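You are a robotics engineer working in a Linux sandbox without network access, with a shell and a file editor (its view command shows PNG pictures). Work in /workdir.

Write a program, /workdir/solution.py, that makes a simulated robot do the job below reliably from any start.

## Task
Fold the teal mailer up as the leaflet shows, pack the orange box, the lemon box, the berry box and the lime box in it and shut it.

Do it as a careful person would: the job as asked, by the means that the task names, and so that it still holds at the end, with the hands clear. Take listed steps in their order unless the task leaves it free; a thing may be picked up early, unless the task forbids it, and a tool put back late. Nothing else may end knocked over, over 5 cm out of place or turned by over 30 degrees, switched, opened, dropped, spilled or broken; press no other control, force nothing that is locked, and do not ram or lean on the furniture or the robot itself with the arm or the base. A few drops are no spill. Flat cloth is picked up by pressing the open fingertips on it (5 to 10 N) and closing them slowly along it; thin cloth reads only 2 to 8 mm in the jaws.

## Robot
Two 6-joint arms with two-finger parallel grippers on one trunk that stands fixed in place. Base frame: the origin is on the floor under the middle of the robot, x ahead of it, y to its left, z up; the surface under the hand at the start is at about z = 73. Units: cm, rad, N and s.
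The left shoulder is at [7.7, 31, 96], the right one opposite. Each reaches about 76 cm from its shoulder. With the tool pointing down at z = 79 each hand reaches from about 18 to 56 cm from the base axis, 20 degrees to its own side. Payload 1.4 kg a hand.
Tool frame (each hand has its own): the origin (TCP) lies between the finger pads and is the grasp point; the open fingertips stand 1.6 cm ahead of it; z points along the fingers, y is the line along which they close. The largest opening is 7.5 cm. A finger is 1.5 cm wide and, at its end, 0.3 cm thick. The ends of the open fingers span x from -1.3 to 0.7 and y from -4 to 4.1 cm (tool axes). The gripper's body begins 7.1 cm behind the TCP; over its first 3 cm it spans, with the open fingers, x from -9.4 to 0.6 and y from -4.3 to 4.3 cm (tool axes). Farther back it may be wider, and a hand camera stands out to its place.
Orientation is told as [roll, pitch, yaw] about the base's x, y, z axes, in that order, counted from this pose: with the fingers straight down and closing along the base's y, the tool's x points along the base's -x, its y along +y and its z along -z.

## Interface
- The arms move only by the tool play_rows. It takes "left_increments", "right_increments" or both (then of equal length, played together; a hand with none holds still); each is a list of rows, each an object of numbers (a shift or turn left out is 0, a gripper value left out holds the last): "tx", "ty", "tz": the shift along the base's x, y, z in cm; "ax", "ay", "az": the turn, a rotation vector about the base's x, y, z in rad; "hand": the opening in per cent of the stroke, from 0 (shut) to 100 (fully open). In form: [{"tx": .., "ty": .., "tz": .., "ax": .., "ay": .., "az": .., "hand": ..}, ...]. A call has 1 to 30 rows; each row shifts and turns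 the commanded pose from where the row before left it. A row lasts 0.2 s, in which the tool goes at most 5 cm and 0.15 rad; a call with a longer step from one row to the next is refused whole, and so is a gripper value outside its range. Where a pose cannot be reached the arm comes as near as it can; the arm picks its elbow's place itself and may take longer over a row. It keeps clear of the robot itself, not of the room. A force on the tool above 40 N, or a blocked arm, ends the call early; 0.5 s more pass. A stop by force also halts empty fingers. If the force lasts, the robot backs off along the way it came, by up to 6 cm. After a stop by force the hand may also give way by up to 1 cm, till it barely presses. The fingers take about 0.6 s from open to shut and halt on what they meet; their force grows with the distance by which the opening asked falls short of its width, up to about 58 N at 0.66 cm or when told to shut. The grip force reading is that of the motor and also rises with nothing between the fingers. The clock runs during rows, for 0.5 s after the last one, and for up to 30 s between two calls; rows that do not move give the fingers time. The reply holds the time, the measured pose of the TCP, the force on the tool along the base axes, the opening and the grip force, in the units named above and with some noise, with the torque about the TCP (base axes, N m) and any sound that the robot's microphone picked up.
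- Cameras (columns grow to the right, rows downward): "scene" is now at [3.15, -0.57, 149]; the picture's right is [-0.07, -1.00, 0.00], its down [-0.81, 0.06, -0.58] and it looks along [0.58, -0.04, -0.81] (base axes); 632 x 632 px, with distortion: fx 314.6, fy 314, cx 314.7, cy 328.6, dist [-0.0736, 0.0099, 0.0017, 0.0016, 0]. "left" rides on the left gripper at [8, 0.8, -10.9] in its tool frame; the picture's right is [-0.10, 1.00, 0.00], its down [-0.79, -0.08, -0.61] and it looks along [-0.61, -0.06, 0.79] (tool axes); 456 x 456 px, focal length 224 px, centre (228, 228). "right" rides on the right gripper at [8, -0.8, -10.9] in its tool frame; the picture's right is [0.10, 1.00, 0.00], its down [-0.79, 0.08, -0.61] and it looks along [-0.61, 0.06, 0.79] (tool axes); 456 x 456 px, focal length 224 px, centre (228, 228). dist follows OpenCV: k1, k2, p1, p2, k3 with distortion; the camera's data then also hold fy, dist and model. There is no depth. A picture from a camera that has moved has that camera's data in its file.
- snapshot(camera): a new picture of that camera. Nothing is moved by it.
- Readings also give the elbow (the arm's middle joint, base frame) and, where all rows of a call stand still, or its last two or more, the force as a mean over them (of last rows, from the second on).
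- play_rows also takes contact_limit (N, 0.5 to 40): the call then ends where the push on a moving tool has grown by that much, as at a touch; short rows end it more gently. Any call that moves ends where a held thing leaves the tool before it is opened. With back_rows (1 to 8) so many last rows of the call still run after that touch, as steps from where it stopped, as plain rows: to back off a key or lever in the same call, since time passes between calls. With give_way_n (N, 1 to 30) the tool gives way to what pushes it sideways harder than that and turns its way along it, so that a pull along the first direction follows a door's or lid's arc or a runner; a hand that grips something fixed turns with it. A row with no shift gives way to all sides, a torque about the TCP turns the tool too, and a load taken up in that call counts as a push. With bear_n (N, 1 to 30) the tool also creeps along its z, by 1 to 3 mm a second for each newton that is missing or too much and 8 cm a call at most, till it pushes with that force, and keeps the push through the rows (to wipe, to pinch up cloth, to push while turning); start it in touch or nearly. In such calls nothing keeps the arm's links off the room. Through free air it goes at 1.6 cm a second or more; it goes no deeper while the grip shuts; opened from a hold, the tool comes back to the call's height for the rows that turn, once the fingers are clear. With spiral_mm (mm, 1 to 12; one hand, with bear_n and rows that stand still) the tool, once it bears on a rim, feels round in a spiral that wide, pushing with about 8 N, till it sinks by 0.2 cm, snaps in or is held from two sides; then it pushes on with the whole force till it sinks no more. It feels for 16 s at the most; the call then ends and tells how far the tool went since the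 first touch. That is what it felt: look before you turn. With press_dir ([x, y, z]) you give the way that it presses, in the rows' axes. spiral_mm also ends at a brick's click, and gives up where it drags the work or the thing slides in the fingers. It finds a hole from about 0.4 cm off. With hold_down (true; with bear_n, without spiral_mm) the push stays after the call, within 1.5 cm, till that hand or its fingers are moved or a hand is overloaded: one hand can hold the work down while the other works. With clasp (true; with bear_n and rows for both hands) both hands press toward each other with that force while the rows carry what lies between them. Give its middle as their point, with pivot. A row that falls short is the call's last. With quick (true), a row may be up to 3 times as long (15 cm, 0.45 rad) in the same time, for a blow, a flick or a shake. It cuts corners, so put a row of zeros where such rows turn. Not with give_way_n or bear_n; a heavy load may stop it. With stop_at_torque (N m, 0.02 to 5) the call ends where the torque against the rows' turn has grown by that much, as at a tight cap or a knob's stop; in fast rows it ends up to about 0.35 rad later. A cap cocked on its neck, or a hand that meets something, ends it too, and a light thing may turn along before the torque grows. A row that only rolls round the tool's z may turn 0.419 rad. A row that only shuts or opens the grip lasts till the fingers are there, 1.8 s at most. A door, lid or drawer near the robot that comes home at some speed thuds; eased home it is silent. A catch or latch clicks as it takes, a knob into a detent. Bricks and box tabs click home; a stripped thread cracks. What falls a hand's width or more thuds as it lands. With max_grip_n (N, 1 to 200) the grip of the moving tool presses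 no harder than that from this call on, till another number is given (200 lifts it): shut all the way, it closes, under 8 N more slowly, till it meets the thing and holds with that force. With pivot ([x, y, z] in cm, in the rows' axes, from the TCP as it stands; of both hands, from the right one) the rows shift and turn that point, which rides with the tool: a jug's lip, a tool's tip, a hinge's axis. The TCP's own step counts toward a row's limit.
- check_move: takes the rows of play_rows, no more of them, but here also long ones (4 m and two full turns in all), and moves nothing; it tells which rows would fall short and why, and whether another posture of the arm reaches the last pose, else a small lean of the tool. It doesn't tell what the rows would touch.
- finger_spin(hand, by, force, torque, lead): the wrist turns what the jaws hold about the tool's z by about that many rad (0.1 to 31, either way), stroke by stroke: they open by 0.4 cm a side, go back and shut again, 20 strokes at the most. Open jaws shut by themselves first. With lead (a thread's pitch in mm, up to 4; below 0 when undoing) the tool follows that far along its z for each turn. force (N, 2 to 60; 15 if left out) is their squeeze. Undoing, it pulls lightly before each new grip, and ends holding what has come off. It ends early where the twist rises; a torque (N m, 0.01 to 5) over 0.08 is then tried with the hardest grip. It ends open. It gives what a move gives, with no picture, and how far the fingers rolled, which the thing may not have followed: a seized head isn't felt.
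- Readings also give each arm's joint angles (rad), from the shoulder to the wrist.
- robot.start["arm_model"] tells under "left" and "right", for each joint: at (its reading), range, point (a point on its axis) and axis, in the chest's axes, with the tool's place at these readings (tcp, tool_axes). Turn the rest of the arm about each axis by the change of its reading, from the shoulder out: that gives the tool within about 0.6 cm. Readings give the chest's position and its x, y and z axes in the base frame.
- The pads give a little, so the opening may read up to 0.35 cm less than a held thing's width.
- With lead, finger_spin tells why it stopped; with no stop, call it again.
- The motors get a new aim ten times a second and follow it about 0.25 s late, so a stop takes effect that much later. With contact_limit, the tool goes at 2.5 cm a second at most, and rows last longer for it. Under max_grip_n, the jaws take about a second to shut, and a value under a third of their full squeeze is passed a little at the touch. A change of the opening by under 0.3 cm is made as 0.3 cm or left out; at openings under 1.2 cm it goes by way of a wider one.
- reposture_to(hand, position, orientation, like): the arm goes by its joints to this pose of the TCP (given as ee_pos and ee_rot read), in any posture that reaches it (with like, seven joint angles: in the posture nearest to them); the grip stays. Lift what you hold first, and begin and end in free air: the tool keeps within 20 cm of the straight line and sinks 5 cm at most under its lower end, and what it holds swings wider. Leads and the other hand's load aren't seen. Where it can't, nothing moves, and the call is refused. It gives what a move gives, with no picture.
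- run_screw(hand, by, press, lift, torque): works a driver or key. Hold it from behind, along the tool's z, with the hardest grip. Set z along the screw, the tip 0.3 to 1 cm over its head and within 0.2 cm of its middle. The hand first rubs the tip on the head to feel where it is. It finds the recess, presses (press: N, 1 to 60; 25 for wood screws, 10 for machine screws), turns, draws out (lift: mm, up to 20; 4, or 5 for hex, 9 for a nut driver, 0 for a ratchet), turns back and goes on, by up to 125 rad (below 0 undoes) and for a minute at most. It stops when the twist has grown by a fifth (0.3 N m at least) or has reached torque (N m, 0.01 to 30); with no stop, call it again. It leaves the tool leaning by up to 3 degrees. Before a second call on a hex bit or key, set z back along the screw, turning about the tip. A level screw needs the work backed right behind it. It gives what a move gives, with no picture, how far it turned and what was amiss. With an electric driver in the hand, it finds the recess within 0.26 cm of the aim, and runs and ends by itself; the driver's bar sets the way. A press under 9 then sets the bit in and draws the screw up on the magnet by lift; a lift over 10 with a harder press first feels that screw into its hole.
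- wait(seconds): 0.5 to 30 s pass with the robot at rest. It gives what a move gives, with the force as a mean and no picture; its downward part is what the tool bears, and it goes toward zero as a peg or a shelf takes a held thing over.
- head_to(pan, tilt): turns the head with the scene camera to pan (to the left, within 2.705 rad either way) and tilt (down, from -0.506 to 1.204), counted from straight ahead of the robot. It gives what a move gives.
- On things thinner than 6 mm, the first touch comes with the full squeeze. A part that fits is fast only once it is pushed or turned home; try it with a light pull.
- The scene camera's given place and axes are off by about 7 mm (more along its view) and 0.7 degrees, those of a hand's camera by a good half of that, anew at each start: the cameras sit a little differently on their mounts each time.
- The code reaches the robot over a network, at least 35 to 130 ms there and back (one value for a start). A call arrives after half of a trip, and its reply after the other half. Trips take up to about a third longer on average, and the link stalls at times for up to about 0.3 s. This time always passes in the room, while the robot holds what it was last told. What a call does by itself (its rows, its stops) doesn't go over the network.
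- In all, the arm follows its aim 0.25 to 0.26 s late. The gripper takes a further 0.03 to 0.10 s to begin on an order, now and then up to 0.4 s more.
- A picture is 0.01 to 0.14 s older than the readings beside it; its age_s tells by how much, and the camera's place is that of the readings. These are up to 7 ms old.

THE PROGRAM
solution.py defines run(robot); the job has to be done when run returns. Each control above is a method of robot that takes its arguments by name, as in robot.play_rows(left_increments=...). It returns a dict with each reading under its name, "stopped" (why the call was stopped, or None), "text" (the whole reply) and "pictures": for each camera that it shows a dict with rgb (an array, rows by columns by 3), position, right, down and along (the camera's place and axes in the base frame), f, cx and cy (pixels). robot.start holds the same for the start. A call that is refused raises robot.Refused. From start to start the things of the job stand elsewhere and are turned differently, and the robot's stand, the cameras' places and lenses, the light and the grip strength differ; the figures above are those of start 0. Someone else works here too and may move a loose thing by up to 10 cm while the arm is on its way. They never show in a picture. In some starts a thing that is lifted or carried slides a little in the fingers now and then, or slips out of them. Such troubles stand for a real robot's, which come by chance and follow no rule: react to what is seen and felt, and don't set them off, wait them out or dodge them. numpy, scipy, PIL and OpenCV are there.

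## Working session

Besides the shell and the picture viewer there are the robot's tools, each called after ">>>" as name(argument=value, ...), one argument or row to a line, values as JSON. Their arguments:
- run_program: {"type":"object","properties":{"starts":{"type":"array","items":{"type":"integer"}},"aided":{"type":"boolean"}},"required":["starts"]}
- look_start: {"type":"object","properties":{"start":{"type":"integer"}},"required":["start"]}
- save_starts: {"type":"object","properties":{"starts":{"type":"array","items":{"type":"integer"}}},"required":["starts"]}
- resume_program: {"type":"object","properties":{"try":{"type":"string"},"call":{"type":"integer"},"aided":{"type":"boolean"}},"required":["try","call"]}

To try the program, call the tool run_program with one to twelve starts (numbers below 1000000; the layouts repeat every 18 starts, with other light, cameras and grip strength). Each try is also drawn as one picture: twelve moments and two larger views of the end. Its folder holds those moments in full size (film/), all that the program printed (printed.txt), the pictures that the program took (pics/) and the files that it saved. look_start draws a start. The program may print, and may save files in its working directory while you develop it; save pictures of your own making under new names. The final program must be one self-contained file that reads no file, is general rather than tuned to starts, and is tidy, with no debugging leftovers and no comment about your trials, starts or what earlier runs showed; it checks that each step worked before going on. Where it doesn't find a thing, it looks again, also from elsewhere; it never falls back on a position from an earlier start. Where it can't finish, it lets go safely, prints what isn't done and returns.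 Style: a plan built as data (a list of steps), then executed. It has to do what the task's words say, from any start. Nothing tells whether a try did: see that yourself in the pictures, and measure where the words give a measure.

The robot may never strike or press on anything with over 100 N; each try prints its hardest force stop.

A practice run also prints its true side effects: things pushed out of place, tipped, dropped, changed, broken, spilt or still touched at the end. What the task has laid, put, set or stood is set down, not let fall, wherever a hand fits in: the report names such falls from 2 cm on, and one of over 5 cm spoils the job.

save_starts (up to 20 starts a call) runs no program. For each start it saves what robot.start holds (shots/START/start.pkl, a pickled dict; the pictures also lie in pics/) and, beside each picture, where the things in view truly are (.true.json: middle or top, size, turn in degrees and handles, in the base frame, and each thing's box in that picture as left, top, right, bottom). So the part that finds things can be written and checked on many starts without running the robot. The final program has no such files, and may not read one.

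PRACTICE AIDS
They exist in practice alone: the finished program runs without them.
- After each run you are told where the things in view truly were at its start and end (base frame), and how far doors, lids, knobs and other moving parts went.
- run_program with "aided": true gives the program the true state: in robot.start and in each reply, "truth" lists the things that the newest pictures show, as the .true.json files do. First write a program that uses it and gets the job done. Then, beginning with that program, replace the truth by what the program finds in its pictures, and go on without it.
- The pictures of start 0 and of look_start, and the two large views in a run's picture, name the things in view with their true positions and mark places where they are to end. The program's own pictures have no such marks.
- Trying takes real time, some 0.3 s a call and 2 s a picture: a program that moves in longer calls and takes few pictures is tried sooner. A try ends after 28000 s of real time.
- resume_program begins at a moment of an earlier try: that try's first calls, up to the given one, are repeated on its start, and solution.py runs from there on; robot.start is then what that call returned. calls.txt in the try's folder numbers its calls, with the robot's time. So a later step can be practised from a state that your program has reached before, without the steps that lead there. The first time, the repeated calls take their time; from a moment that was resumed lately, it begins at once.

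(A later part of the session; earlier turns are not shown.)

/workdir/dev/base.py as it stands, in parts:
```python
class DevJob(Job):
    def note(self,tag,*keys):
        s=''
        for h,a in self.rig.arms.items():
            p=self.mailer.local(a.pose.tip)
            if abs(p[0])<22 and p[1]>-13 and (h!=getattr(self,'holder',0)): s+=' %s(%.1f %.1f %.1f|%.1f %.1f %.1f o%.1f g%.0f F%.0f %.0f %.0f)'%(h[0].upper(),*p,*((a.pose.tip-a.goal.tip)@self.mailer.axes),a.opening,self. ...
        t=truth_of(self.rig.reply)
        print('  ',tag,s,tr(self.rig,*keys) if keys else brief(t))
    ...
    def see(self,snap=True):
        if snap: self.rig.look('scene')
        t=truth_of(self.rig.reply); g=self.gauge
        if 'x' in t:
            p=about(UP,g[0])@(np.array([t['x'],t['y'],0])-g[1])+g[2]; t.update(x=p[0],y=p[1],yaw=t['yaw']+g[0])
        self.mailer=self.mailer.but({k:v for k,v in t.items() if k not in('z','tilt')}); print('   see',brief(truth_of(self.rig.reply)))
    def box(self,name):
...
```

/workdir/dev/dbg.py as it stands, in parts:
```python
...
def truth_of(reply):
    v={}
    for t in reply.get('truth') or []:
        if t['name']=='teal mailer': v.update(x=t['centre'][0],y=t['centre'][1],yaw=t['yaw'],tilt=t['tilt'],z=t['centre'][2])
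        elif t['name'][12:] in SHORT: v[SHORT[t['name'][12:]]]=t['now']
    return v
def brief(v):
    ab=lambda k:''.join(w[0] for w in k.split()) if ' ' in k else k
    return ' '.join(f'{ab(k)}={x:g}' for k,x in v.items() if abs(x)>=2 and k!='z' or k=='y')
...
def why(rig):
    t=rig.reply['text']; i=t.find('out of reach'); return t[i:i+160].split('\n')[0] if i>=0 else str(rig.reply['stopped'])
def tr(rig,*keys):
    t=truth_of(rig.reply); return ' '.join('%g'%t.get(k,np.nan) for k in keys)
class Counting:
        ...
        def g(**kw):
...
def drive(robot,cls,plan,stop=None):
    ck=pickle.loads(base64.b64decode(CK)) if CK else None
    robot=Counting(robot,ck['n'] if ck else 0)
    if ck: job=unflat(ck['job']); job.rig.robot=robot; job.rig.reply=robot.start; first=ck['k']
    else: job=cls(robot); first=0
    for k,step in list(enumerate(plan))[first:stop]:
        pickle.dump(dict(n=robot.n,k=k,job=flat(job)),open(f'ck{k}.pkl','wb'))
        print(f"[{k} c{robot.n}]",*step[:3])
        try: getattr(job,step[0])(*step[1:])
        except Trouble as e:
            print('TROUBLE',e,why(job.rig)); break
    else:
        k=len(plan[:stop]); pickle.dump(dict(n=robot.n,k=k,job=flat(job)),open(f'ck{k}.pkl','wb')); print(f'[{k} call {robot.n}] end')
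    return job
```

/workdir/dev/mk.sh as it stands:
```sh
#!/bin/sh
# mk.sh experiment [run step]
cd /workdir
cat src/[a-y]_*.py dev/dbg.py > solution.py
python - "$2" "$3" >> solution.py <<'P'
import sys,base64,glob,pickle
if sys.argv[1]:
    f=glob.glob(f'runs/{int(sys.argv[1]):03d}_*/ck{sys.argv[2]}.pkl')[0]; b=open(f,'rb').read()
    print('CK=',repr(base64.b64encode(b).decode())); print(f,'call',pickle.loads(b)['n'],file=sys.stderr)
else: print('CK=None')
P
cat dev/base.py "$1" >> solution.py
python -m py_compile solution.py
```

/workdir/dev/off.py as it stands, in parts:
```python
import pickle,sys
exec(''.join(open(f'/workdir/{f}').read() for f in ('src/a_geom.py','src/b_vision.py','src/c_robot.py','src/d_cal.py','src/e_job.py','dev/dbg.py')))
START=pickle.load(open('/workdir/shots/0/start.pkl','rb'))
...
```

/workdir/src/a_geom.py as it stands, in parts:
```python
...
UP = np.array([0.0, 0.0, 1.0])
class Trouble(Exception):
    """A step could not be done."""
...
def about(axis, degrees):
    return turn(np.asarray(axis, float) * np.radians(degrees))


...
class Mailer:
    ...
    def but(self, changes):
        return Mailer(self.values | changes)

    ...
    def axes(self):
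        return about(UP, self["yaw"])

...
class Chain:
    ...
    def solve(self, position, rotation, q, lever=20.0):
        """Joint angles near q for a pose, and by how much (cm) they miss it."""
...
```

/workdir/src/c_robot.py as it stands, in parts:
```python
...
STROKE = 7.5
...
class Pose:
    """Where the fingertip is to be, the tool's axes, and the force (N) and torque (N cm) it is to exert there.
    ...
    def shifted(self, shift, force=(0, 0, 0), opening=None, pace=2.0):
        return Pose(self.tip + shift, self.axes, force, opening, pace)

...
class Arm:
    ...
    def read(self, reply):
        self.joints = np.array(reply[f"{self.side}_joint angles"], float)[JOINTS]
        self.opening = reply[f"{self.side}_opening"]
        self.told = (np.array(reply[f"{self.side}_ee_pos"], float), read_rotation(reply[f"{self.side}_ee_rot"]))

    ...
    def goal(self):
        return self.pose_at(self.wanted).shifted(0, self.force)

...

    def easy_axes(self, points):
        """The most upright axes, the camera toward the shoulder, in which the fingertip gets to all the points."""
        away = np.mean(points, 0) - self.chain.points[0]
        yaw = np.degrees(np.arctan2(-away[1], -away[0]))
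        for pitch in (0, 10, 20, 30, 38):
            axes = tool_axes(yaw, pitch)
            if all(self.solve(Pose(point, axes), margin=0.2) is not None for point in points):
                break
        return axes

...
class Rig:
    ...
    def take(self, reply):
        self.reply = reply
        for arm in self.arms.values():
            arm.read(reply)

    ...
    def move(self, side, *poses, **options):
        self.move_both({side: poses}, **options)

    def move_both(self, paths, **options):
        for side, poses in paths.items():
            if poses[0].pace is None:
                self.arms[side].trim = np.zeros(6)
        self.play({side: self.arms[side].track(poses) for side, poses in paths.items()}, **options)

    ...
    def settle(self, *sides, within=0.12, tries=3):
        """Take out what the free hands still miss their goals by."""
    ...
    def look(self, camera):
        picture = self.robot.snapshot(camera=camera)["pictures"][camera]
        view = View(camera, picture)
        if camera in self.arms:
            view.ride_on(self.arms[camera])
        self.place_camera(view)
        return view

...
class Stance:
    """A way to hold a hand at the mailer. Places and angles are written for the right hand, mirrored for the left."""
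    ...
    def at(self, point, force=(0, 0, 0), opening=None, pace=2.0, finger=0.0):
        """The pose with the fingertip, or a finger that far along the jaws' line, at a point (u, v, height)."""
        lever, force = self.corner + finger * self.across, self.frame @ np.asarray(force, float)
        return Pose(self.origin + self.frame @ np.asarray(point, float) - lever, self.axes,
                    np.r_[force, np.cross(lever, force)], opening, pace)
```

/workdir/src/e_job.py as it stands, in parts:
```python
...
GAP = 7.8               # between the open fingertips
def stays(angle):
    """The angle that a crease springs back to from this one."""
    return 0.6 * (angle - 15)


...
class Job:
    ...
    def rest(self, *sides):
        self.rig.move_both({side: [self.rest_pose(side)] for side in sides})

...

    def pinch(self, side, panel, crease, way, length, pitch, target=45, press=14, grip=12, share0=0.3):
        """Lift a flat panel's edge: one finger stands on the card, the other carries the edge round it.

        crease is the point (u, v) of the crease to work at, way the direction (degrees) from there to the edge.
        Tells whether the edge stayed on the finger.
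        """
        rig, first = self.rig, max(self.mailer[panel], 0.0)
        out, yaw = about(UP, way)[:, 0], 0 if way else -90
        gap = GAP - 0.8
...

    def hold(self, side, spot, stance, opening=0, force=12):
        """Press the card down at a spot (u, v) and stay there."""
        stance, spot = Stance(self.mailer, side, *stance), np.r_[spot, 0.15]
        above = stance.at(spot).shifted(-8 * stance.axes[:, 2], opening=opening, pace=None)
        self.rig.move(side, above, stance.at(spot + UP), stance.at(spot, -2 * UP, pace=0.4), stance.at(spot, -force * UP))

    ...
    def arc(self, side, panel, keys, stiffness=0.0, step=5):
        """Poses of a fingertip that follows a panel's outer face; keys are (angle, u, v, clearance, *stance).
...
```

>>> resume_program(
  try="028_start5",
  call=46,
  aided=true,
)

```text
start 5: the program ran to its end; ended at 421 s after 213 calls; force stops 1, the hardest at 40 N; side effects: sampler is still touched; picture: runs/039_start5/film.png
truly, at the start (base frame, cm): teal mailer middle [37.2, 0.6, 73.1], turned -57.0 degrees; orange box middle [46.4, 32.7, 73.9], turned 145.0 degrees; teal mailer inside top [37.6, 0.8, 73.2], turned -57.0 degrees; lemon box middle [54.5, -17.8, 73.9], turned -93.0 degrees; berry box middle [61.9, 18.7, 73.9], turned -51.0 degrees; lime box middle [52.3, -29.8, 73.9], turned 125.0 degrees; teal mailer left outer wall middle [31.4, 9.7, 73.1], turned to -0.0 degrees (shut 90.0, open 0.0); teal mailer left wall top middle [29.9, 12.0, 73.1], turned to -0.0 degrees (shut 90.0, open 0.0); teal mailer left inner wall middle [28.5, 14.3, 73.1], turned to -0.0 degrees (shut 90.0, open 0.0); teal mailer left back ear middle [37.9, 13.1, 73.1], turned to 0.0 degrees (shut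 90.0, open 0.0); teal mailer left front ear middle [25.7, 5.3, 73.1], turned to -0.0 degrees (shut 90.0, open 0.0); teal mailer back wall middle [43.5, 4.6, 73.1], turned to -0.0 degrees (shut 90.0, open 0.0); teal mailer front wall middle [31.0, -3.3, 73.1], turned to 0.0 degrees (shut 90.0, open 0.0); teal mailer left lid wing middle [44.7, 16.4, 73.1], turned to 0.0 degrees (shut 90.0, open 0.0); flask cup middle [47.5, -60.0, 89.6], turned -90.0 degrees; teal mailer lid middle [49.6, 8.5, 73.1], turned to -0.0 degrees (shut 90.0, open 0.0)
truly, at the end (base frame, cm): teal mailer middle [48.4, 2.7, 73.1], turned -84.0 degrees; orange box middle [46.4, 32.7, 73.9], turned 145.0 degrees; teal mailer inside top [48.8, 2.7, 73.2], turned -84.0 degrees; lemon box middle [41.5, -29.3, 73.9], turned -180.0 degrees; berry box middle [62.9, 19.7, 73.9], turned -34.0 degrees; lime box middle [52.3, -29.8, 73.9], turned 125.0 degrees; teal mailer front wall middle [41.0, 1.9, 73.1], turned to 0.1 degrees (shut 90.0, open 0.0); teal mailer left front ear middle [40.1, 12.0, 73.1], turned to 0.8 degrees (shut 90.0, open 0.0); teal mailer left outer wall middle [47.3, 13.4, 73.1], turned to 0.3 degrees (shut 90.0, open 0.0); teal mailer left wall top middle [47.0, 16.1, 73.1], turned to -0.1 degrees (shut 90.0, open 0.0); teal mailer right front ear middle [42.2, -8.2, 73.1], turned to 1.0 degrees (shut 90.0, open 0.0); teal mailer left inner wall middle [46.7, 18.8, 73.1], turned to -0.1 degrees (shut 90.0, open 0.0); teal mailer back wall middle [55.7, 3.4, 73.1], turned to 0.0 degrees (shut 90.0, open 0.0); teal mailer left back ear middle [54.5, 13.5, 73.1], turned to 0.3 degrees (shut 90.0, open 0.0); teal mailer right outer wall middle [49.5, -8.1, 73.1], turned to 0.4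 degrees (shut 90.0, open 0.0); teal mailer right wall top middle [49.7, -10.8, 73.1], turned to 0.0 degrees (shut 90.0, open 0.0)
truly, parts that move: teal mailer left outer wall turns from 90 (shut) to 0 (open) degrees: -0 at the start, -0 to 0.4 on the way, 0.3 at the end; teal mailer left wall top turns from 90 (shut) to 0 (open) degrees: -0 at the start, -0.1 to 0.3 on the way, -0.1 at the end; teal mailer left inner wall turns from 90 (shut) to 0 (open) degrees: -0 at the start, -0.1 to -0 on the way, -0.1 at the end; teal mailer left back ear turns from 90 (shut) to 0 (open) degrees: 0 at the start, 0 to 0.3 on the way, 0.3 at the end; teal mailer left front ear turns from 90 (shut) to 0 (open) degrees: -0 at the start, -0 to 1.3 on the way, 0.8 at the end; teal mailer back wall turns from 90 (shut) to 0 (open) degrees: -0 at the start, -0 to 0.1 on the way, 0 at the end; teal mailer front wall turns from 90 (shut) to 0 (open) degrees: 0 at the start, -0.2 to 13.7 on the way, 0.1 at the end; teal mailer left lid wing turns from 90 (shut) to 0 (open) degrees: 0 at the start, 0 to 0 on the way, 0 at the end
[3 c46] grid
right 36 12 0.2 6 6.0:12 5.9:12 6.2:12
right 36 12 0.2 9 6.7:1 7.1:14 6.5:0
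right 36 12 0.2 13 6.4:0 6.3:12 6.2:11
right 36 14 0.3 9 6.2:12 6.5:11 6.4:1
right 20 12 0.2 6 6.3:12 6.4:0 6.8:12
right 20 12 0.2 9 6.8:13 6.6:12 6.4:1
right 20 12 0.2 13 6.4:0 6.6:12 6.2:0
right 20 14 0.3 9 6.7:12 6.5:12 6.4:12
right 5 12 0.2 6 6.6:11 6.7:12 6.4:11
right 5 12 0.2 9 6.5:12 6.2:11 6.4:1
right 5 12 0.2 13 6.5:12 6.5:12 6.6:12
right 5 14 0.3 9 6.8:12 6.6:12 6.6:12
left 36 12 0.2 6 6.7:0 6.3:14 6.3:0
   dbg 257 left 7 [[0.7, 0.1, 0.2], [0.0, 0.0, 0.0], [0.0, 0.0, 0.0], [0.0, 0.0, 0.0]] [41.29, 6.24, 74.28] [-3.0, 0.8, 15.0] 6.59 10.4
   dbg 258 left 4 [[-1.2, 0.5, -0.4], [-0.5, 0.5, -0.3], [-0.4, 0.4, -0.3], [-0.3, 0.4, -0.4]] [41.36, 6.37, 74.8] [-2.8, 1.5, 25.3] 6.55 8.1
   dbg 259 left 7 [[1.0, -0.9, 1.0], [1.0, -0.9, 1.0], [1.3, -0.9, 0.9], [1.3, -0.9, 0.9]] [41.54, 6.0, 75.0] [0.7, -0.3, 3.0] 5.14 0.1
TROUBLE a move was cut short: stopped in row 2 (left hand): the force on the tool passed its limit at 40 N (the readings are from after the stop); the commanded pose is now the measured one stopped in row 2 (left hand): the force on the tool passed its limit at 40 N (the readings are from after the stop); the commanded pose is now the measured one
```

```bash
cd /workdir; python - <<'E'
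s=open('src/e_job.py').read()
i=s.index('    def pinch('); j=s.index('    def hold(')
s=s[:i]+'''    def pinch(self, side, panel, crease, way, length, pitches=(8, 8), target=45, press=14, grip=9, bear=0.3):
        """Lift a flat panel's edge: one finger stands on the card, the other carries the edge round it.

        crease is the point (u, v) of the crease to work at, way the direction (degrees) from there to the edge.
        """
        rig, first = self.rig, max(self.mailer[panel], 0.0)
        out, yaw = about(UP, way)[:, 0], 0 if way else -90
        gap = GAP - 0.8
        behind = gap - length * np.cos(np.radians(first))
        anchor = np.r_[crease, 0.1] - behind * out

        def pose(roll, gap, force, share=0.0, opening=None, lift=0.0, pace=2.0):
            """The hand rolled about the standing finger; the other one takes a share of the force."""
            along = np.cos(np.radians(roll - 1.2)) * out + np.sin(np.radians(roll - 1.2)) * UP
            return Stance(self.mailer, side, yaw, np.interp(roll, (5, 25), pitches), roll - 1.2, way).at(
                anchor + lift * UP + share * gap * along, -force * UP, opening, pace, out.sum() * gap * (share - 0.5))

        rig.move(side, pose(0, GAP, 0, opening=STROKE, lift=6, pace=None), pose(0, GAP, 0, lift=0.7), max_grip_n=grip)
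        rig.settle(side)
        rig.move(side, pose(0, GAP, 2, 0.5, pace=0.3), pose(0, GAP, press / 2, bear), pose(0, GAP, press, bear))
        rig.move(side, *[pose(0, gap, press, bear, gap - 1.8)] * 7)
        first_gap = rig.arms[side].opening
        path, rate = [], length / (length + behind)
        for angle in np.arange(first + 3, target + 1, 3.0):
            roll = rate * (angle - first)
            gap = behind * np.cos(np.radians(roll)) + length * np.cos(np.radians(angle - roll))
            path.append(pose(roll, gap, min(press + roll, 21), 0, gap - 1.8))
        rig.move(side, *path[:8])
        mid = tr(rig, panel)
        rig.move(side, *path[8:])
        top = tr(rig, panel), rig.arms[side].opening
        rig.take(rig.robot.wait(seconds=4))
        print("   o%.1f mid %s top %s o%.1f held %s o%.1f" % (first_gap, mid, *top, tr(rig, panel), rig.arms[side].opening), end=" ")
        back = max(roll - rate * (target - stays(target)), 0)
        rig.move(side, pose(back, gap, press), pose(back, GAP, 6, 0, STROKE), pose(back, GAP, 3), pose(back, GAP, 0, lift=0.5),
                 pose(back, GAP, 0, lift=4), pose(0, GAP, 0, lift=8))
        print("->", tr(rig, panel))

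'''+s[j:]
open('src/e_job.py','w').write(s)
s=open('dev/dbg.py').read()
s=s.replace('''        print(f"[{k} c{robot.n}]",*step[:3])''','''        print(f"[{k} c{robot.n}]",*step[:3],end=' ' if step[0] in('pinch','see','rest','hold','withdraw') else '\\n')''')
open('dev/dbg.py','w').write(s)
E
cat > dev/x2.py <<'E'
def quiet(self):
    self.rig.look('scene'); t=truth_of(self.rig.reply); g=self.gauge
    if 'x' in t: p=about(UP,g[0])@(np.array([t['x'],t['y'],0])-g[1])+g[2]; self.mailer=self.mailer.but(dict(x=p[0],y=p[1],yaw=t['yaw']+g[0]))
def series(self,P):
    for side,pp in zip(('right','left'),P):
        for n,c,w,l in ((' wing',(7.46,15.8),0,4.12),(' back ear',(8.05,6.8),0,4.45),(' front ear',(8.05,-6.8),0,4.45),(' inner',(13.5,0),0,5.08))+((('front',(3,-4.89),-90,5),) if side=='left' else ()):
            print(side,n,pp,end=''); self.pinch(side,side+n if n[0]==' ' else n,c,w,l,pp); quiet(self)
        self.rest(side)
DevJob.series=series
PLAN=[()]*3+[('series',((8,8),(8,30)))]
def run(robot): drive(robot,DevJob,PLAN)
E
sh dev/mk.sh dev/x2.py 28 3
```

```text
runs/028_start5/ck3.pkl call 46
```

>>> resume_program(
  try="028_start5",
  call=46,
  aided=true,
)

```text
start 5: the program ran to its end; ended at 92 s after 0 calls; force stops 0; side effects: none; picture: runs/040_start5/film.png
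truly, at the start (base frame, cm): teal mailer middle [37.2, 0.6, 73.1], turned -57.0 degrees; orange box middle [46.4, 32.7, 73.9], turned 145.0 degrees; teal mailer inside top [37.6, 0.8, 73.2], turned -57.0 degrees; lemon box middle [54.5, -17.8, 73.9], turned -93.0 degrees; berry box middle [61.9, 18.7, 73.9], turned -51.0 degrees; lime box middle [52.3, -29.8, 73.9], turned 125.0 degrees; teal mailer left outer wall middle [31.4, 9.7, 73.1], turned to -0.0 degrees (shut 90.0, open 0.0); teal mailer left wall top middle [29.9, 12.0, 73.1], turned to -0.0 degrees (shut 90.0, open 0.0); teal mailer left inner wall middle [28.5, 14.3, 73.1], turned to -0.0 degrees (shut 90.0, open 0.0); teal mailer left back ear middle [37.9, 13.1, 73.1], turned to 0.0 degrees (shut 90.0, open 0.0); teal mailer left front ear middle [25.7, 5.3, 73.1], turned to -0.0 degrees (shut 90.0, open 0.0); teal mailer back wall middle [43.5, 4.6, 73.1], turned to -0.0 degrees (shut 90.0, open 0.0); teal mailer front wall middle [31.0, -3.3, 73.1], turned to 0.0 degrees (shut 90.0, open 0.0); teal mailer left lid wing middle [44.7, 16.4, 73.1], turned to 0.0 degrees (shut 90.0, open 0.0); flask cup middle [47.5, -60.0, 89.6], turned -90.0 degrees; teal mailer lid middle [49.6, 8.5, 73.1], turned to -0.0 degrees (shut 90.0, open 0.0)
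truly, at the end (base frame, cm): teal mailer middle [37.7, 0.6, 73.1], turned -87.0 degrees; orange box middle [46.4, 32.7, 73.9], turned 145.0 degrees; teal mailer inside top [38.1, 0.6, 73.2], turned -87.0 degrees; lemon box middle [41.5, -29.3, 73.9], turned -180.0 degrees; berry box middle [61.9, 18.7, 73.9], turned -51.0 degrees; lime box middle [52.3, -29.8, 73.9], turned 125.0 degrees; teal mailer left inner wall middle [36.9, 16.8, 73.1], turned to -0.0 degrees (shut 90.0, open 0.0); teal mailer right inner wall middle [38.5, -15.6, 73.1], turned to -0.0 degrees (shut 90.0, open 0.0); teal mailer right front ear middle [30.9, -9.9, 73.1], turned to 0.2 degrees (shut 90.0, open 0.0); teal mailer left front ear middle [30.0, 10.4, 73.1], turned to 0.1 degrees (shut 90.0, open 0.0); teal mailer left wall top middle [37.0, 14.1, 73.1], turned to 0.3 degrees (shut 90.0, open 0.0); teal mailer right wall top middle [38.3, -12.9, 73.1], turned to 0.6 degrees (shut 90.0, open 0.0); teal mailer left outer wall middle [37.2, 11.4, 73.1], turned to -0.0 degrees (shut 90.0, open 0.0); teal mailer right outer wall middle [38.2, -10.2, 73.1], turned to 0.1 degrees (shut 90.0, open 0.0); teal mailer left back ear middle [44.4, 11.1, 73.1], turned to -0.0 degrees (shut 90.0, open 0.0); teal mailer right back ear middle [45.4, -9.2, 73.1], turned to 0.0 degrees (shut 90.0, open 0.0)
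truly, parts that move: teal mailer left outer wall turns from 90 (shut) to 0 (open) degrees: -0 at the start, -0 to -0 on the way, -0 at the end; teal mailer left wall top turns from 90 (shut) to 0 (open) degrees: -0 at the start, -0 to 0.3 on the way, 0.3 at the end; teal mailer left inner wall turns from 90 (shut) to 0 (open) degrees: -0 at the start, -0 to -0 on the way, -0 at the end; teal mailer left back ear turns from 90 (shut) to 0 (open) degrees: 0 at the start, 0 to 0 on the way, -0 at the end; teal mailer left front ear turns from 90 (shut) to 0 (open) degrees: -0 at the start, -0 to 0.1 on the way, 0.1 at the end; teal mailer back wall turns from 90 (shut) to 0 (open) degrees: -0 at the start, -0 to -0 on the way, -0 at the end; teal mailer front wall turns from 90 (shut) to 0 (open) degrees: 0 at the start, 0 to 0 on the way, 0 at the end; teal mailer left lid wing turns from 90 (shut) to 0 (open) degrees: 0 at the start, 0 to 0 on the way, 0 at the end
[3 c46] series ((8, 8), (8, 30))
right  wing (8, 8)TROUBLE the right hand cannot reach [54.9 -7.7 79.1] None
```

```bash
cd /workdir; python - <<'E'
s=open('src/e_job.py').read()
s=s.replace('''        rig.move(side, pose(0, GAP, 0, opening=STROKE, lift=6, pace=None), pose(0, GAP, 0, lift=0.7), max_grip_n=grip)
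''','''        while any(rig.arms[side].solve(pose(roll, GAP, 0, lift=lift), margin=0.15) is None for roll, lift in ((0, 6), (30, 4))):
            pitches = pitches[0] + 4, max(pitches[1], pitches[0] + 4)
        print(pitches, end="")
        rig.move(side, pose(0, GAP, 0, opening=STROKE, lift=6, pace=None), pose(0, GAP, 0, lift=0.7), max_grip_n=grip)
''').replace("pose(0, GAP, 0, lift=8))\n        print","pose(0, GAP, 0, lift=6))\n        print")
open('src/e_job.py','w').write(s)
E
sed -i 's/print(side,n,pp,end/print(side,n,end/' dev/x2.py; sh dev/mk.sh dev/x2.py 28 3
```

```text
runs/028_start5/ck3.pkl call 46
```

>>> resume_program(
  try="028_start5",
  call=46,
  aided=true,
)

```text
start 5: the program ran to its end; ended at 224 s after 70 calls; force stops 0; side effects: sampler front is still touched; sampler left front ear is still touched; picture: runs/041_start5/film.png
truly, at the start (base frame, cm): teal mailer middle [37.2, 0.6, 73.1], turned -57.0 degrees; orange box middle [46.4, 32.7, 73.9], turned 145.0 degrees; teal mailer inside top [37.6, 0.8, 73.2], turned -57.0 degrees; lemon box middle [54.5, -17.8, 73.9], turned -93.0 degrees; berry box middle [61.9, 18.7, 73.9], turned -51.0 degrees; lime box middle [52.3, -29.8, 73.9], turned 125.0 degrees; teal mailer left outer wall middle [31.4, 9.7, 73.1], turned to -0.0 degrees (shut 90.0, open 0.0); teal mailer left wall top middle [29.9, 12.0, 73.1], turned to -0.0 degrees (shut 90.0, open 0.0); teal mailer left inner wall middle [28.5, 14.3, 73.1], turned to -0.0 degrees (shut 90.0, open 0.0); teal mailer left back ear middle [37.9, 13.1, 73.1], turned to 0.0 degrees (shut 90.0, open 0.0); teal mailer left front ear middle [25.7, 5.3, 73.1], turned to -0.0 degrees (shut 90.0, open 0.0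); teal mailer back wall middle [43.5, 4.6, 73.1], turned to -0.0 degrees (shut 90.0, open 0.0); teal mailer front wall middle [31.0, -3.3, 73.1], turned to 0.0 degrees (shut 90.0, open 0.0); teal mailer left lid wing middle [44.7, 16.4, 73.1], turned to 0.0 degrees (shut 90.0, open 0.0); flask cup middle [47.5, -60.0, 89.6], turned -90.0 degrees; teal mailer lid middle [49.6, 8.5, 73.1], turned to -0.0 degrees (shut 90.0, open 0.0)
truly, at the end (base frame, cm): teal mailer middle [38.2, 0.2, 73.1], turned -89.0 degrees; orange box middle [46.4, 32.7, 73.9], turned 145.0 degrees; teal mailer inside top [38.6, 0.2, 73.2], turned -89.0 degrees; lemon box middle [41.5, -29.3, 73.9], turned -180.0 degrees; berry box middle [61.9, 18.7, 73.9], turned -51.0 degrees; lime box middle [52.3, -29.8, 73.9], turned 125.0 degrees; teal mailer left front ear middle [30.8, 10.1, 73.8], turned to 19.3 degrees (shut 90.0, open 0.0); teal mailer left outer wall middle [38.0, 11.0, 73.1], turned to 0.1 degrees (shut 90.0, open 0.0); teal mailer left wall top middle [37.9, 13.8, 73.1], turned to -0.0 degrees (shut 90.0, open 0.0); teal mailer front wall middle [30.8, 0.1, 73.1], turned to 0.1 degrees (shut 90.0, open 0.0); teal mailer left inner wall middle [37.9, 16.4, 73.1], turned to 0.0 degrees (shut 90.0, open 0.0); teal mailer left back ear middle [45.2, 10.4, 73.8], turned to 19.8 degrees (shut 90.0, open 0.0); teal mailer back wall middle [45.6, 0.4, 73.1], turned to -0.1 degrees (shut 90.0, open 0.0); teal mailer right front ear middle [31.2, -10.0, 73.5], turned to 10.6 degrees (shut 90.0, open 0.0); teal mailer right outer wall middle [38.4, -10.6, 73.1], turned to 0.1 degrees (shut 90.0, open 0.0); teal mailer left lid wing middle [52.9, 9.7, 73.7], turned to 19.0 degrees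 (shut 90.0, open 0.0)
truly, parts that move: teal mailer left outer wall turns from 90 (shut) to 0 (open) degrees: -0 at the start, -0 to 0.1 on the way, 0.1 at the end; teal mailer left wall top turns from 90 (shut) to 0 (open) degrees: -0 at the start, -0 to 0.3 on the way, -0 at the end; teal mailer left inner wall turns from 90 (shut) to 0 (open) degrees: -0 at the start, -0 to -0 on the way, 0 at the end; teal mailer left back ear turns from 90 (shut) to 0 (open) degrees: 0 at the start, 0 to 40.1 on the way, 19.8 at the end; teal mailer left front ear turns from 90 (shut) to 0 (open) degrees: -0 at the start, -0 to 19.3 on the way, 19.3 at the end; teal mailer back wall turns from 90 (shut) to 0 (open) degrees: -0 at the start, -0.2 to 0.1 on the way, -0.1 at the end; teal mailer front wall turns from 90 (shut) to 0 (open) degrees: 0 at the start, 0 to 0.4 on the way, 0.1 at the end; teal mailer left lid wing turns from 90 (shut) to 0 (open) degrees: 0 at the start, 0 to 42 on the way, 19 at the end
[3 c46] series ((8, 8), (8, 30))
right  wing(32, 32)   o6.5 mid 24.2 top 43.9 o5.5 held 44 o5.5 -> 22.5
right  back ear(16, 16)   o6.7 mid 24.1 top 42.8 o5.7 held 42.9 o5.7 -> 21.7
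right  front ear(8, 8)   o6.5 mid 23 top 10.6 o4.8 held 10.6 o4.8 -> 10.6
right  inner(8, 8)   o6.9 mid 13.4 top 35.4 o5.9 held 14.9 o4.6 -> 14.9
left  wing(12, 30)   o6.6 mid 23.4 top 41.9 o5.6 held 42 o5.6 -> 19
left  back ear(8, 30)   o6.5 mid 22.4 top 40.1 o5.3 held 39.8 o5.2 -> 19.8
left  front ear(8, 30)TROUBLE a move was cut short: out of reach out of reach, approached as far as the arm can: row 8 (row 8: the arm would meet the robot's body; short by 0.4 cm and 0.035 rad)
```

```bash
cd /workdir; python - <<'E'
s=open('dev/dbg.py').read()
s=s.replace("""            print('TROUBLE',e,why(job.rig)); break""","""            print('TROUBLE',str(e)[:60],why(job.rig)[:150]); break""")
open('dev/dbg.py','w').write(s)
s=open('dev/base.py').read()
s+='''    def go(self,side,panel,keys,note=True,k=0.0,show=()):
        for a,b in zip(keys,keys[1:]):
            self.rig.move(side,*self.arc(side,panel,[a,b],k))
            if note: self.note('%d'%b[0],*show)
    def pause(self,s): self.rig.take(self.rig.robot.wait(seconds=s))
    def peek(self,*cams):
        t={}
        for c in cams or ('scene',): self.rig.look(c); t.update(truth_of(self.rig.reply))
        print('   peek',brief(t))
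'''
open('dev/base.py','w').write(s)
E
cat > dev/x1.py <<'E'
def wedge(self):
    rig,m=self.rig,self.mailer
    st=Stance(m,'right',-90,0,55,180)
    rig.move('right',st.at([14.5,14.5,6],opening=0,pace=None),st.at([13.5,14.5,1.0]),max_grip_n=200)
    rig.settle('right')
    rig.move('right',st.at([13.5,14.5,0.25],-1*UP,pace=.4),st.at([11,14.5,0.25],-1*UP,pace=.6),st.at([8.6,14.5,0.4],pace=.6))
    self.go('right','back',[(0,8.6,14.5,0,-90,0,55,180),(15,8.3,14.5,0,-90,0,58,180),(50,8.3,14,0,-90,0,60,180),(80,8.3,13.5,.1,-90,-5,55,180),(100,8.3,13,.1,-90,-5,50,180),(125,8.3,13,0,-90,0,45,180)],0,.15)
    self.pause(6)
    self.go('right','back',[(125,8.3,13,0,-90,0,45,180),(90,8.3,13,.2,-90,-5,50,180),(62,8.3,13,.7,-90,-10,58,180)],0); self.note('back')
def stage2(self):
    K=[(60,8.3,13,.8,-90,-10,58,180),(62,5,12,1.2,-90,-10,60,180),(90,5,12,.4,-90,-5,55,180),(125,5,12,.2,-90,0,45,180),(160,5,12,-.2,-90,10,35,180)]
    self.go('right','back',K,0,.15); self.pause(10); self.note('top')
    self.go('right','back',K[:1:-1]+[(70,5,12,.6,-90,-5,50,180)],0)
    g=self.rig.arms['right'].goal
    self.rig.move('right',g.shifted(self.mailer.axes@[9,0,5])); self.note('out')
def front(self):
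    rig,m=self.rig,self.mailer
    st=Stance(m,'right',0,35,25,90)
    rig.move('right',st.at([5.5,-11.5,6],opening=0,pace=None),st.at([5.5,-11,.55])); rig.settle('right')
    rig.move('right',st.at([5.5,-9.1,.55],pace=.5)); self.note('in')
    K=[(20,5.5,-9.05,.9,0,35,25,90),(45,5.5,-8.5,.5,0,35,25,90),(65,5.5,-8.4,.35,0,35,25,90),(90,5.5,-8.4,.35,0,35,20,90),(130,5.5,-8.7,.3,0,35,15,90),(152,5.5,-8.8,.2,0,35,15,90)]
    self.go('right','front',K,1,.15); self.pause(10); self.note('top'); self.go('right','front',K[:2:-1]+[(70,5.5,-8.4,.35,0,35,20,90)],0)
    self.rig.move('right',self.rig.arms['right'].goal.shifted(7*UP)); self.note('out')
DevJob.wedge=wedge; DevJob.stage2=stage2; DevJob.front=front
PLAN=[()]*3+[('pinch','right','front',(3,-4.89),-90,5.0,(8,30)),('see',),('pinch','right','right wing',(7.46,15.8),0,4.12,(8,30)),('rest','right'),('see',),
 ('hold','left',(6,-3),(0,38,33,90),0,15),('wedge',),('withdraw','left'),('see',),('hold','left',(17.3,0),(0,38,0,90),STROKE,22),('stage2',),('withdraw','left'),('rest','right'),('see',),
 ('hold','left',(6,1.5),(0,35,12,90),0,15),('front',),('withdraw','left'),('rest','right'),('see',)]
def run(robot): drive(robot,DevJob,PLAN)
E
sh dev/mk.sh dev/x1.py 28 3
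```

```text
runs/028_start5/ck3.pkl call 46
```

>>> resume_program(
  try="028_start5",
  call=46,
  aided=true,
)

```text
start 5: the program ran to its end; ended at 257 s after 74 calls; force stops 0; side effects: none; picture: runs/042_start5/film.png
truly, at the start (base frame, cm): teal mailer middle [37.2, 0.6, 73.1], turned -57.0 degrees; orange box middle [46.4, 32.7, 73.9], turned 145.0 degrees; teal mailer inside top [37.6, 0.8, 73.2], turned -57.0 degrees; lemon box middle [54.5, -17.8, 73.9], turned -93.0 degrees; berry box middle [61.9, 18.7, 73.9], turned -51.0 degrees; lime box middle [52.3, -29.8, 73.9], turned 125.0 degrees; teal mailer left outer wall middle [31.4, 9.7, 73.1], turned to -0.0 degrees (shut 90.0, open 0.0); teal mailer left wall top middle [29.9, 12.0, 73.1], turned to -0.0 degrees (shut 90.0, open 0.0); teal mailer left inner wall middle [28.5, 14.3, 73.1], turned to -0.0 degrees (shut 90.0, open 0.0); teal mailer left back ear middle [37.9, 13.1, 73.1], turned to 0.0 degrees (shut 90.0, open 0.0); teal mailer left front ear middle [25.7, 5.3, 73.1], turned to -0.0 degrees (shut 90.0, open 0.0); teal mailer back wall middle [43.5, 4.6, 73.1], turned to -0.0 degrees (shut 90.0, open 0.0); teal mailer front wall middle [31.0, -3.3, 73.1], turned to 0.0 degrees (shut 90.0, open 0.0); teal mailer left lid wing middle [44.7, 16.4, 73.1], turned to 0.0 degrees (shut 90.0, open 0.0); flask cup middle [47.5, -60.0, 89.6], turned -90.0 degrees; teal mailer lid middle [49.6, 8.5, 73.1], turned to -0.0 degrees (shut 90.0, open 0.0)
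truly, at the end (base frame, cm): teal mailer middle [37.8, 0.0, 73.1], turned -88.0 degrees; orange box middle [46.4, 32.7, 73.9], turned 145.0 degrees; teal mailer inside top [38.2, 0.0, 73.2], turned -88.0 degrees; lemon box middle [41.5, -29.3, 73.9], turned -180.0 degrees; berry box middle [61.9, 18.7, 73.9], turned -51.0 degrees; lime box middle [52.3, -29.8, 73.9], turned 125.0 degrees; teal mailer right inner wall middle [38.3, -16.2, 73.1], turned to -0.0 degrees (shut 90.0, open 0.0); teal mailer right lid wing middle [41.6, -9.1, 82.8], turned to 21.7 degrees (shut 90.0, open 0.0); teal mailer right front ear middle [30.9, -10.4, 73.1], turned to 0.2 degrees (shut 90.0, open 0.0); teal mailer left inner wall middle [37.3, 16.2, 73.1], turned to 0.5 degrees (shut 90.0, open 0.0); teal mailer left lid wing middle [41.6, 9.4, 82.9], turned to 0.7 degrees (shut 90.0, open 0.0); teal mailer left front ear middle [30.3, 9.9, 73.1], turned to 0.1 degrees (shut 90.0, open 0.0); teal mailer right wall top middle [38.3, -13.5, 73.1], turned to 0.5 degrees (shut 90.0, open 0.0); teal mailer left wall top middle [37.4, 13.5, 73.1], turned to -0.6 degrees (shut 90.0, open 0.0); teal mailer right outer wall middle [38.2, -10.8, 73.1], turned to -0.0 degrees (shut 90.0, open 0.0); teal mailer left outer wall middle [37.5, 10.8, 73.1], turned to 0.4 degrees (shut 90.0, open 0.0)
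truly, parts that move: teal mailer left outer wall turns from 90 (shut) to 0 (open) degrees: -0 at the start, -0.1 to 0.4 on the way, 0.4 at the end; teal mailer left wall top turns from 90 (shut) to 0 (open) degrees: -0 at the start, -0.6 to 0.3 on the way, -0.6 at the end; teal mailer left inner wall turns from 90 (shut) to 0 (open) degrees: -0 at the start, -0 to 0.6 on the way, 0.5 at the end; teal mailer left back ear turns from 90 (shut) to 0 (open) degrees: 0 at the start, -7.7 to 0 on the way, -4.2 at the end; teal mailer left front ear turns from 90 (shut) to 0 (open) degrees: -0 at the start, -0 to 0.1 on the way, 0.1 at the end; teal mailer back wall turns from 90 (shut) to 0 (open) degrees: -0 at the start, -0.1 to 148.1 on the way, 88.3 at the end; teal mailer front wall turns from 90 (shut) to 0 (open) degrees: 0 at the start, 0 to 0.4 on the way, 0.2 at the end; teal mailer left lid wing turns from 90 (shut) to 0 (open) degrees: 0 at the start, 0 to 0.8 on the way, 0.7 at the end
[3 c46] pinch right front (8, 30)   o6.7 mid 0.1 top 0.1 o4.8 held 0.1 o4.8 -> 0.1
[4 c56] see    see x=37.4 y=0.6 yaw=-87
[5 c57] pinch right right wing (16, 30)   o6.7 mid 23.4 top 42.6 o5.4 held 42.5 o5.4 -> 21.2
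[6 c67] rest right [7 c68] see    see x=37.4 y=0.5 yaw=-87
[8 c69] hold left (6, -3) [9 c70] wedge
   back  R(8.5 8.9 7.2|0.1 0.1 0.3 o0.0 g0 F-0 -7 0) x=37.4 y=0.5 yaw=-87 rw=21.9 back=67.8
[10 c83] withdraw left [11 c85] see    see x=37.4 y=0.5 yaw=-87 rw=21.9 back=67.8
[12 c86] hold left (17.3, 0) [13 c87] stage2
   top  R(4.9 -1.2 3.1|-0.1 0.1 0.7 o0.0 g0 F0 3 2) x=37.4 y=0.5 yaw=-87 rw=21.8 lid=26.5 rbe=-16.6 back=148.1
   out  R(14.0 7.7 11.5|0.0 0.1 -0.0 o0.0 g0 F-1 -2 -1) x=37.4 y=0.5 yaw=-87 rw=21.8 lbe=-4.3 rbe=-4.3
[14 c96] withdraw left [15 c98] rest right [16 c99] see    see x=37.4 y=0.5 yaw=-87 rw=21.8
[17 c100] hold left (6, 1.5) [18 c101] front
   in  R(4.8 -8.9 0.9|-0.2 0.3 0.1 o0.0 g0 F0 -2 2) x=37.6 y=0.2 yaw=-88 lbe=-4.2 back=88.4
   45  R(4.3 -6.8 3.5|-0.8 1.2 1.0 o0.0 g0 F0 -0 -3) x=37.6 y=0.1 yaw=-88 lbe=-4.2 back=88.4
   65  R(4.4 -5.4 4.6|-0.7 1.5 1.2 o0.0 g0 F1 -2 -2) x=37.7 y=0.1 yaw=-88 lbe=-4.2 back=88.4
   90  R(4.5 -3.6 5.1|-0.6 1.7 1.3 o0.0 g0 F-0 -1 1) x=37.7 y=0.1 yaw=-88 lbe=-4.2 back=88.4 rw=21.8
   130  R(5.2 -1.6 3.7|0.1 1.2 0.2 o0.0 g0 F1 -3 2) x=37.7 y=0.1 yaw=-88 lbe=-4.2 rw=21.8 back=88.4 rbe=-4.2
   152  R(5.3 -1.1 2.1|0.2 0.5 -0.3 o0.0 g0 F0 -1 1) x=37.7 y=0.1 yaw=-88 lbe=-4.2 rbe=-4.2 back=88.4 rw=21.8
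   top  R(5.4 -1.0 2.0|0.3 0.6 -0.4 o0.0 g0 F0 -1 1) x=37.7 y=0.1 yaw=-88 lbe=-4.2 rbe=-4.2 back=88.4 rw=21.7
   out  R(4.9 -6.0 10.9|-0.1 0.5 0.4 o0.0 g0 F-0 -0 -2) x=37.7 y=0.1 yaw=-88 lbe=-4.2 back=88.4 rw=21.7 lid=12.7
[19 c116] withdraw left [20 c118] rest right [21 c119] see    see x=37.8 y=0 yaw=-88 rw=21.7
[22 call 120] end
```

```bash
cd /workdir; python - <<'E'
s=open('src/e_job.py').read()
i=s.index('    def pinch('); j=s.index('    def hold(')
s=s[:i]+'''    def pinch(self, side, panel, crease, way, length, target=45, press=14, bear=0.3):
        """Lift a flat panel's edge: one finger stands on the card, the other carries the edge round it.

        crease is the point (u, v) of the crease to work at, way the direction (degrees) from there to the edge.
        """
        rig, arm, first = self.rig, self.rig.arms[side], max(self.mailer[panel], 0.0)
        out, yaw = about(UP, way)[:, 0], 0 if way else -90
        gap = GAP - 0.8
        behind = gap - length * np.cos(np.radians(first))
        anchor = np.r_[crease, 0.1] - behind * out

        def pose(roll, gap, force, share=0.0, opening=None, lift=0.0, pace=2.0):
            """The hand rolled about the standing finger; the other one takes a share of the force."""
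            along = np.cos(np.radians(roll - 1.2)) * out + np.sin(np.radians(roll - 1.2)) * UP
            return Stance(self.mailer, side, yaw, max(pitch, np.interp(roll, (5, 25), (0, 28))), roll - 1.2, way).at(
                anchor + lift * UP + share * gap * along, -force * UP, opening, pace, out.sum() * gap * (share - 0.5))

        for pitch in range(8, 40, 4):
            if arm.solve(pose(0, GAP, 0, lift=6), margin=0.15) is not None:
                break
        rig.move(side, pose(0, GAP, 0, opening=STROKE, lift=6, pace=None), pose(0, GAP, 0, lift=0.7), max_grip_n=9)
        rig.settle(side)
        rig.move(side, pose(0, GAP, 2, 0.5, pace=0.3), pose(0, GAP, press / 2, bear), pose(0, GAP, press, bear))
        rig.move(side, *[pose(0, gap, press, bear, gap - 2.8)] * 7)
        first_gap = arm.opening
        rate = length / (length + behind)
        for angles in np.array_split(np.arange(first + 3, target + 1, 3.0), 3):
            path = []
            for angle in angles:
                roll = rate * (angle - first)
                gap = behind * np.cos(np.radians(roll)) + length * np.cos(np.radians(angle - roll))
                path.append(pose(roll, gap, min(press + roll, 21), 0, gap - 2.8))
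            rig.move(side, *path)
            print(" p%d o%.1f>%.1f a%s" % (pitch, first_gap, arm.opening, tr(rig, panel)), end="")
            if arm.opening < gap - 2.2:
                break
        else:
            rig.wait(4)
        back = min(roll, rate * max(stays(target) - first, 0))
        rig.move(side, pose(back, gap, press), pose(back, GAP, 6, 0, STROKE), pose(back, GAP, 3), pose(back, GAP, 0, lift=0.5),
                 pose(back, GAP, 0, lift=4), pose(0, GAP, 0, lift=6))
        print(" ->", tr(rig, panel))

    def ramp(self, side, panel, *place):
        for _ in range(8):
            try:
                self.pinch(side, panel, *place)
            except Trouble as trouble:
                print(trouble)
                goal = self.rig.arms[side].goal
                self.rig.move(side, goal.shifted(UP, opening=STROKE), goal.shifted(6 * UP))
            self.see()
            if self.mailer[panel] > 11:
                return
        raise Trouble(f"the edge of the {panel} panel did not come up")

'''+s[j:]
open('src/e_job.py','w').write(s)
s=open('src/c_robot.py').read()
s=s.replace('''    def move_both(self, paths''','''    def wait(self, seconds):
        self.take(self.robot.wait(seconds=seconds))

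    def move_both(self, paths''')
open('src/c_robot.py','w').write(s)
s=open('dev/base.py').read()
s=s.replace('''        if snap: self.rig.look('scene')
        t=truth_of(self.rig.reply); g=self.gauge
''','''        t=truth_of(self.rig.reply)
        if snap: self.rig.look('scene')
        t.update(truth_of(self.rig.reply)); g=self.gauge; t0=dict(t)
''').replace("print('   see',brief(truth_of(self.rig.reply)))","print('   see',brief(t0))")
open('dev/base.py','w').write(s)
s=open('dev/x1.py').read()
s=s.replace("K=[(60,8.3,13,.8,-90,-10,58,180),(62,5,12,1.2,-90,-10,60,180),(90,5,12,.4,-90,-5,55,180),(125,5,12,.2,-90,0,45,180),(160,5,12,-.2,-90,10,35,180)]",
"K=[(60,8.3,13,.8,-90,-10,58,180),(62,5,11,1.2,-90,-14,60,180),(90,5,11,.4,-90,-5,55,180),(125,5,11,.2,-90,0,45,180),(151,5,11,.1,-90,10,35,180)]").replace("(70,5,12,.6","(70,5,11,.6")
s=s.replace("('pinch','right','front',(3,-4.89),-90,5.0,(8,30)),('see',),('pinch','right','right wing',(7.46,15.8),0,4.12,(8,30))","('ramp','right','front',(3,-4.89),-90,5.0),('ramp','right','right wing',(7.46,15.8),0,4.12)")
open('dev/x1.py','w').write(s)
E
sh dev/mk.sh dev/x1.py 28 3
```

```text
runs/028_start5/ck3.pkl call 46
```

>>> resume_program(
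  try="028_start5",
  call=46,
  aided=true,
)

```text
start 5: the program ran to its end; ended at 137 s after 25 calls; force stops 0; side effects: sampler lid is still touched; sampler right dust is still touched; picture: runs/043_start5/film.png
truly, at the start (base frame, cm): teal mailer middle [37.2, 0.6, 73.1], turned -57.0 degrees; orange box middle [46.4, 32.7, 73.9], turned 145.0 degrees; teal mailer inside top [37.6, 0.8, 73.2], turned -57.0 degrees; lemon box middle [54.5, -17.8, 73.9], turned -93.0 degrees; berry box middle [61.9, 18.7, 73.9], turned -51.0 degrees; lime box middle [52.3, -29.8, 73.9], turned 125.0 degrees; teal mailer left outer wall middle [31.4, 9.7, 73.1], turned to -0.0 degrees (shut 90.0, open 0.0); teal mailer left wall top middle [29.9, 12.0, 73.1], turned to -0.0 degrees (shut 90.0, open 0.0); teal mailer left inner wall middle [28.5, 14.3, 73.1], turned to -0.0 degrees (shut 90.0, open 0.0); teal mailer left back ear middle [37.9, 13.1, 73.1], turned to 0.0 degrees (shut 90.0, open 0.0); teal mailer left front ear middle [25.7, 5.3, 73.1], turned to -0.0 degrees (shut 90.0, open 0.0); teal mailer back wall middle [43.5, 4.6, 73.1], turned to -0.0 degrees (shut 90.0, open 0.0); teal mailer front wall middle [31.0, -3.3, 73.1], turned to 0.0 degrees (shut 90.0, open 0.0); teal mailer left lid wing middle [44.7, 16.4, 73.1], turned to 0.0 degrees (shut 90.0, open 0.0); flask cup middle [47.5, -60.0, 89.6], turned -90.0 degrees; teal mailer lid middle [49.6, 8.5, 73.1], turned to -0.0 degrees (shut 90.0, open 0.0)
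truly, at the end (base frame, cm): teal mailer middle [37.4, 0.4, 73.1], turned -87.0 degrees; orange box middle [46.4, 32.7, 73.9], turned 145.0 degrees; teal mailer inside top [37.8, 0.4, 73.2], turned -87.0 degrees; berry box middle [61.9, 18.7, 73.9], turned -51.0 degrees; teal mailer right lid wing middle [52.6, -8.2, 73.5], turned to 14.3 degrees (shut 90.0, open 0.0); teal mailer lid middle [52.0, 1.0, 73.1], turned to 0.1 degrees (shut 90.0, open 0.0); teal mailer right back ear middle [45.0, -9.4, 73.1], turned to 0.3 degrees (shut 90.0, open 0.0); teal mailer tuck flap middle [59.0, 1.3, 73.1], turned to 0.3 degrees (shut 90.0, open 0.0); teal mailer back wall middle [44.8, 0.7, 73.1], turned to -0.1 degrees (shut 90.0, open 0.0); teal mailer right outer wall middle [37.8, -10.4, 73.1], turned to 0.1 degrees (shut 90.0, open 0.0); teal mailer right wall top middle [38.0, -13.2, 73.1], turned to 0.6 degrees (shut 90.0, open 0.0); teal mailer left lid wing middle [51.8, 10.3, 73.1], turned to 0.1 degrees (shut 90.0, open 0.0); teal mailer right inner wall middle [38.1, -15.8, 73.1], turned to -0.0 degrees (shut 90.0, open 0.0); teal mailer left back ear middle [44.1, 10.8, 73.1], turned to 0.0 degrees (shut 90.0, open 0.0); teal mailer right front ear middle [30.8, -10.1, 74.0], turned to 0.2 degrees (shut 90.0, open 0.0); teal mailer left inner wall middle [36.6, 16.5, 73.1], turned to -0.0 degrees (shut 90.0, open 0.0)
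truly, parts that move: teal mailer left outer wall turns from 90 (shut) to 0 (open) degrees: -0 at the start, -0 to -0 on the way, 0 at the end; teal mailer left wall top turns from 90 (shut) to 0 (open) degrees: -0 at the start, -0 to 0.3 on the way, 0.3 at the end; teal mailer left inner wall turns from 90 (shut) to 0 (open) degrees: -0 at the start, -0 to -0 on the way, -0 at the end; teal mailer left back ear turns from 90 (shut) to 0 (open) degrees: 0 at the start, 0 to 0 on the way, 0 at the end; teal mailer left front ear turns from 90 (shut) to 0 (open) degrees: -0 at the start, -0 to 0.1 on the way, 0 at the end; teal mailer back wall turns from 90 (shut) to 0 (open) degrees: -0 at the start, -0.1 to 0.1 on the way, -0.1 at the end; teal mailer front wall turns from 90 (shut) to 0 (open) degrees: 0 at the start, 0 to 45.2 on the way, 21.7 at the end; teal mailer left lid wing turns from 90 (shut) to 0 (open) degrees: 0 at the start, 0 to 0.1 on the way, 0.1 at the end
[3 c46] ramp right front
 p8 o7.1>6.9 a15.5 p8 o7.1>4.0 a3.4 -> 3.4
   see x=37.4 y=0.6 yaw=-87 front=3.4
 p8 o7.0>6.7 a18.1 p8 o7.0>6.4 a34 p8 o7.0>6.0 a45.1 -> 21.7
   see x=37.3 y=0.5 yaw=-87 front=21.7
[4 c66] ramp right right wing
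 p16 o6.7>6.5 a14.3the right hand cannot reach [54.6 -7.2 73.9]
TROUBLE the right hand cannot reach [54.6 -7.3 79.7] None
```

```bash
cd /workdir; python - <<'E'
s=open('src/e_job.py').read()
s=s.replace('''            if arm.solve(pose(0, GAP, 0, lift=6), margin=0.15) is not None:
''','''            if arm.reaches(pose(roll, GAP, 0, lift=lift) for roll in (0, 10, 20, 30) for lift in (0, 6)):
''')
open('src/e_job.py','w').write(s)
s=open('src/c_robot.py').read()
s=s.replace('''    def easy_axes(self''','''    def reaches(self, poses, margin=0.1):
        return all(self.solve(pose, margin=margin) is not None for pose in poses)

    def easy_axes(self''').replace("if all(self.solve(Pose(point, axes), margin=0.2) is not None for point in points):","if self.reaches((Pose(point, axes) for point in points), 0.2):")
open('src/c_robot.py','w').write(s)
E
sh dev/mk.sh dev/x1.py 43 4
```

```text
runs/043_start5/ck4.pkl call 66
```

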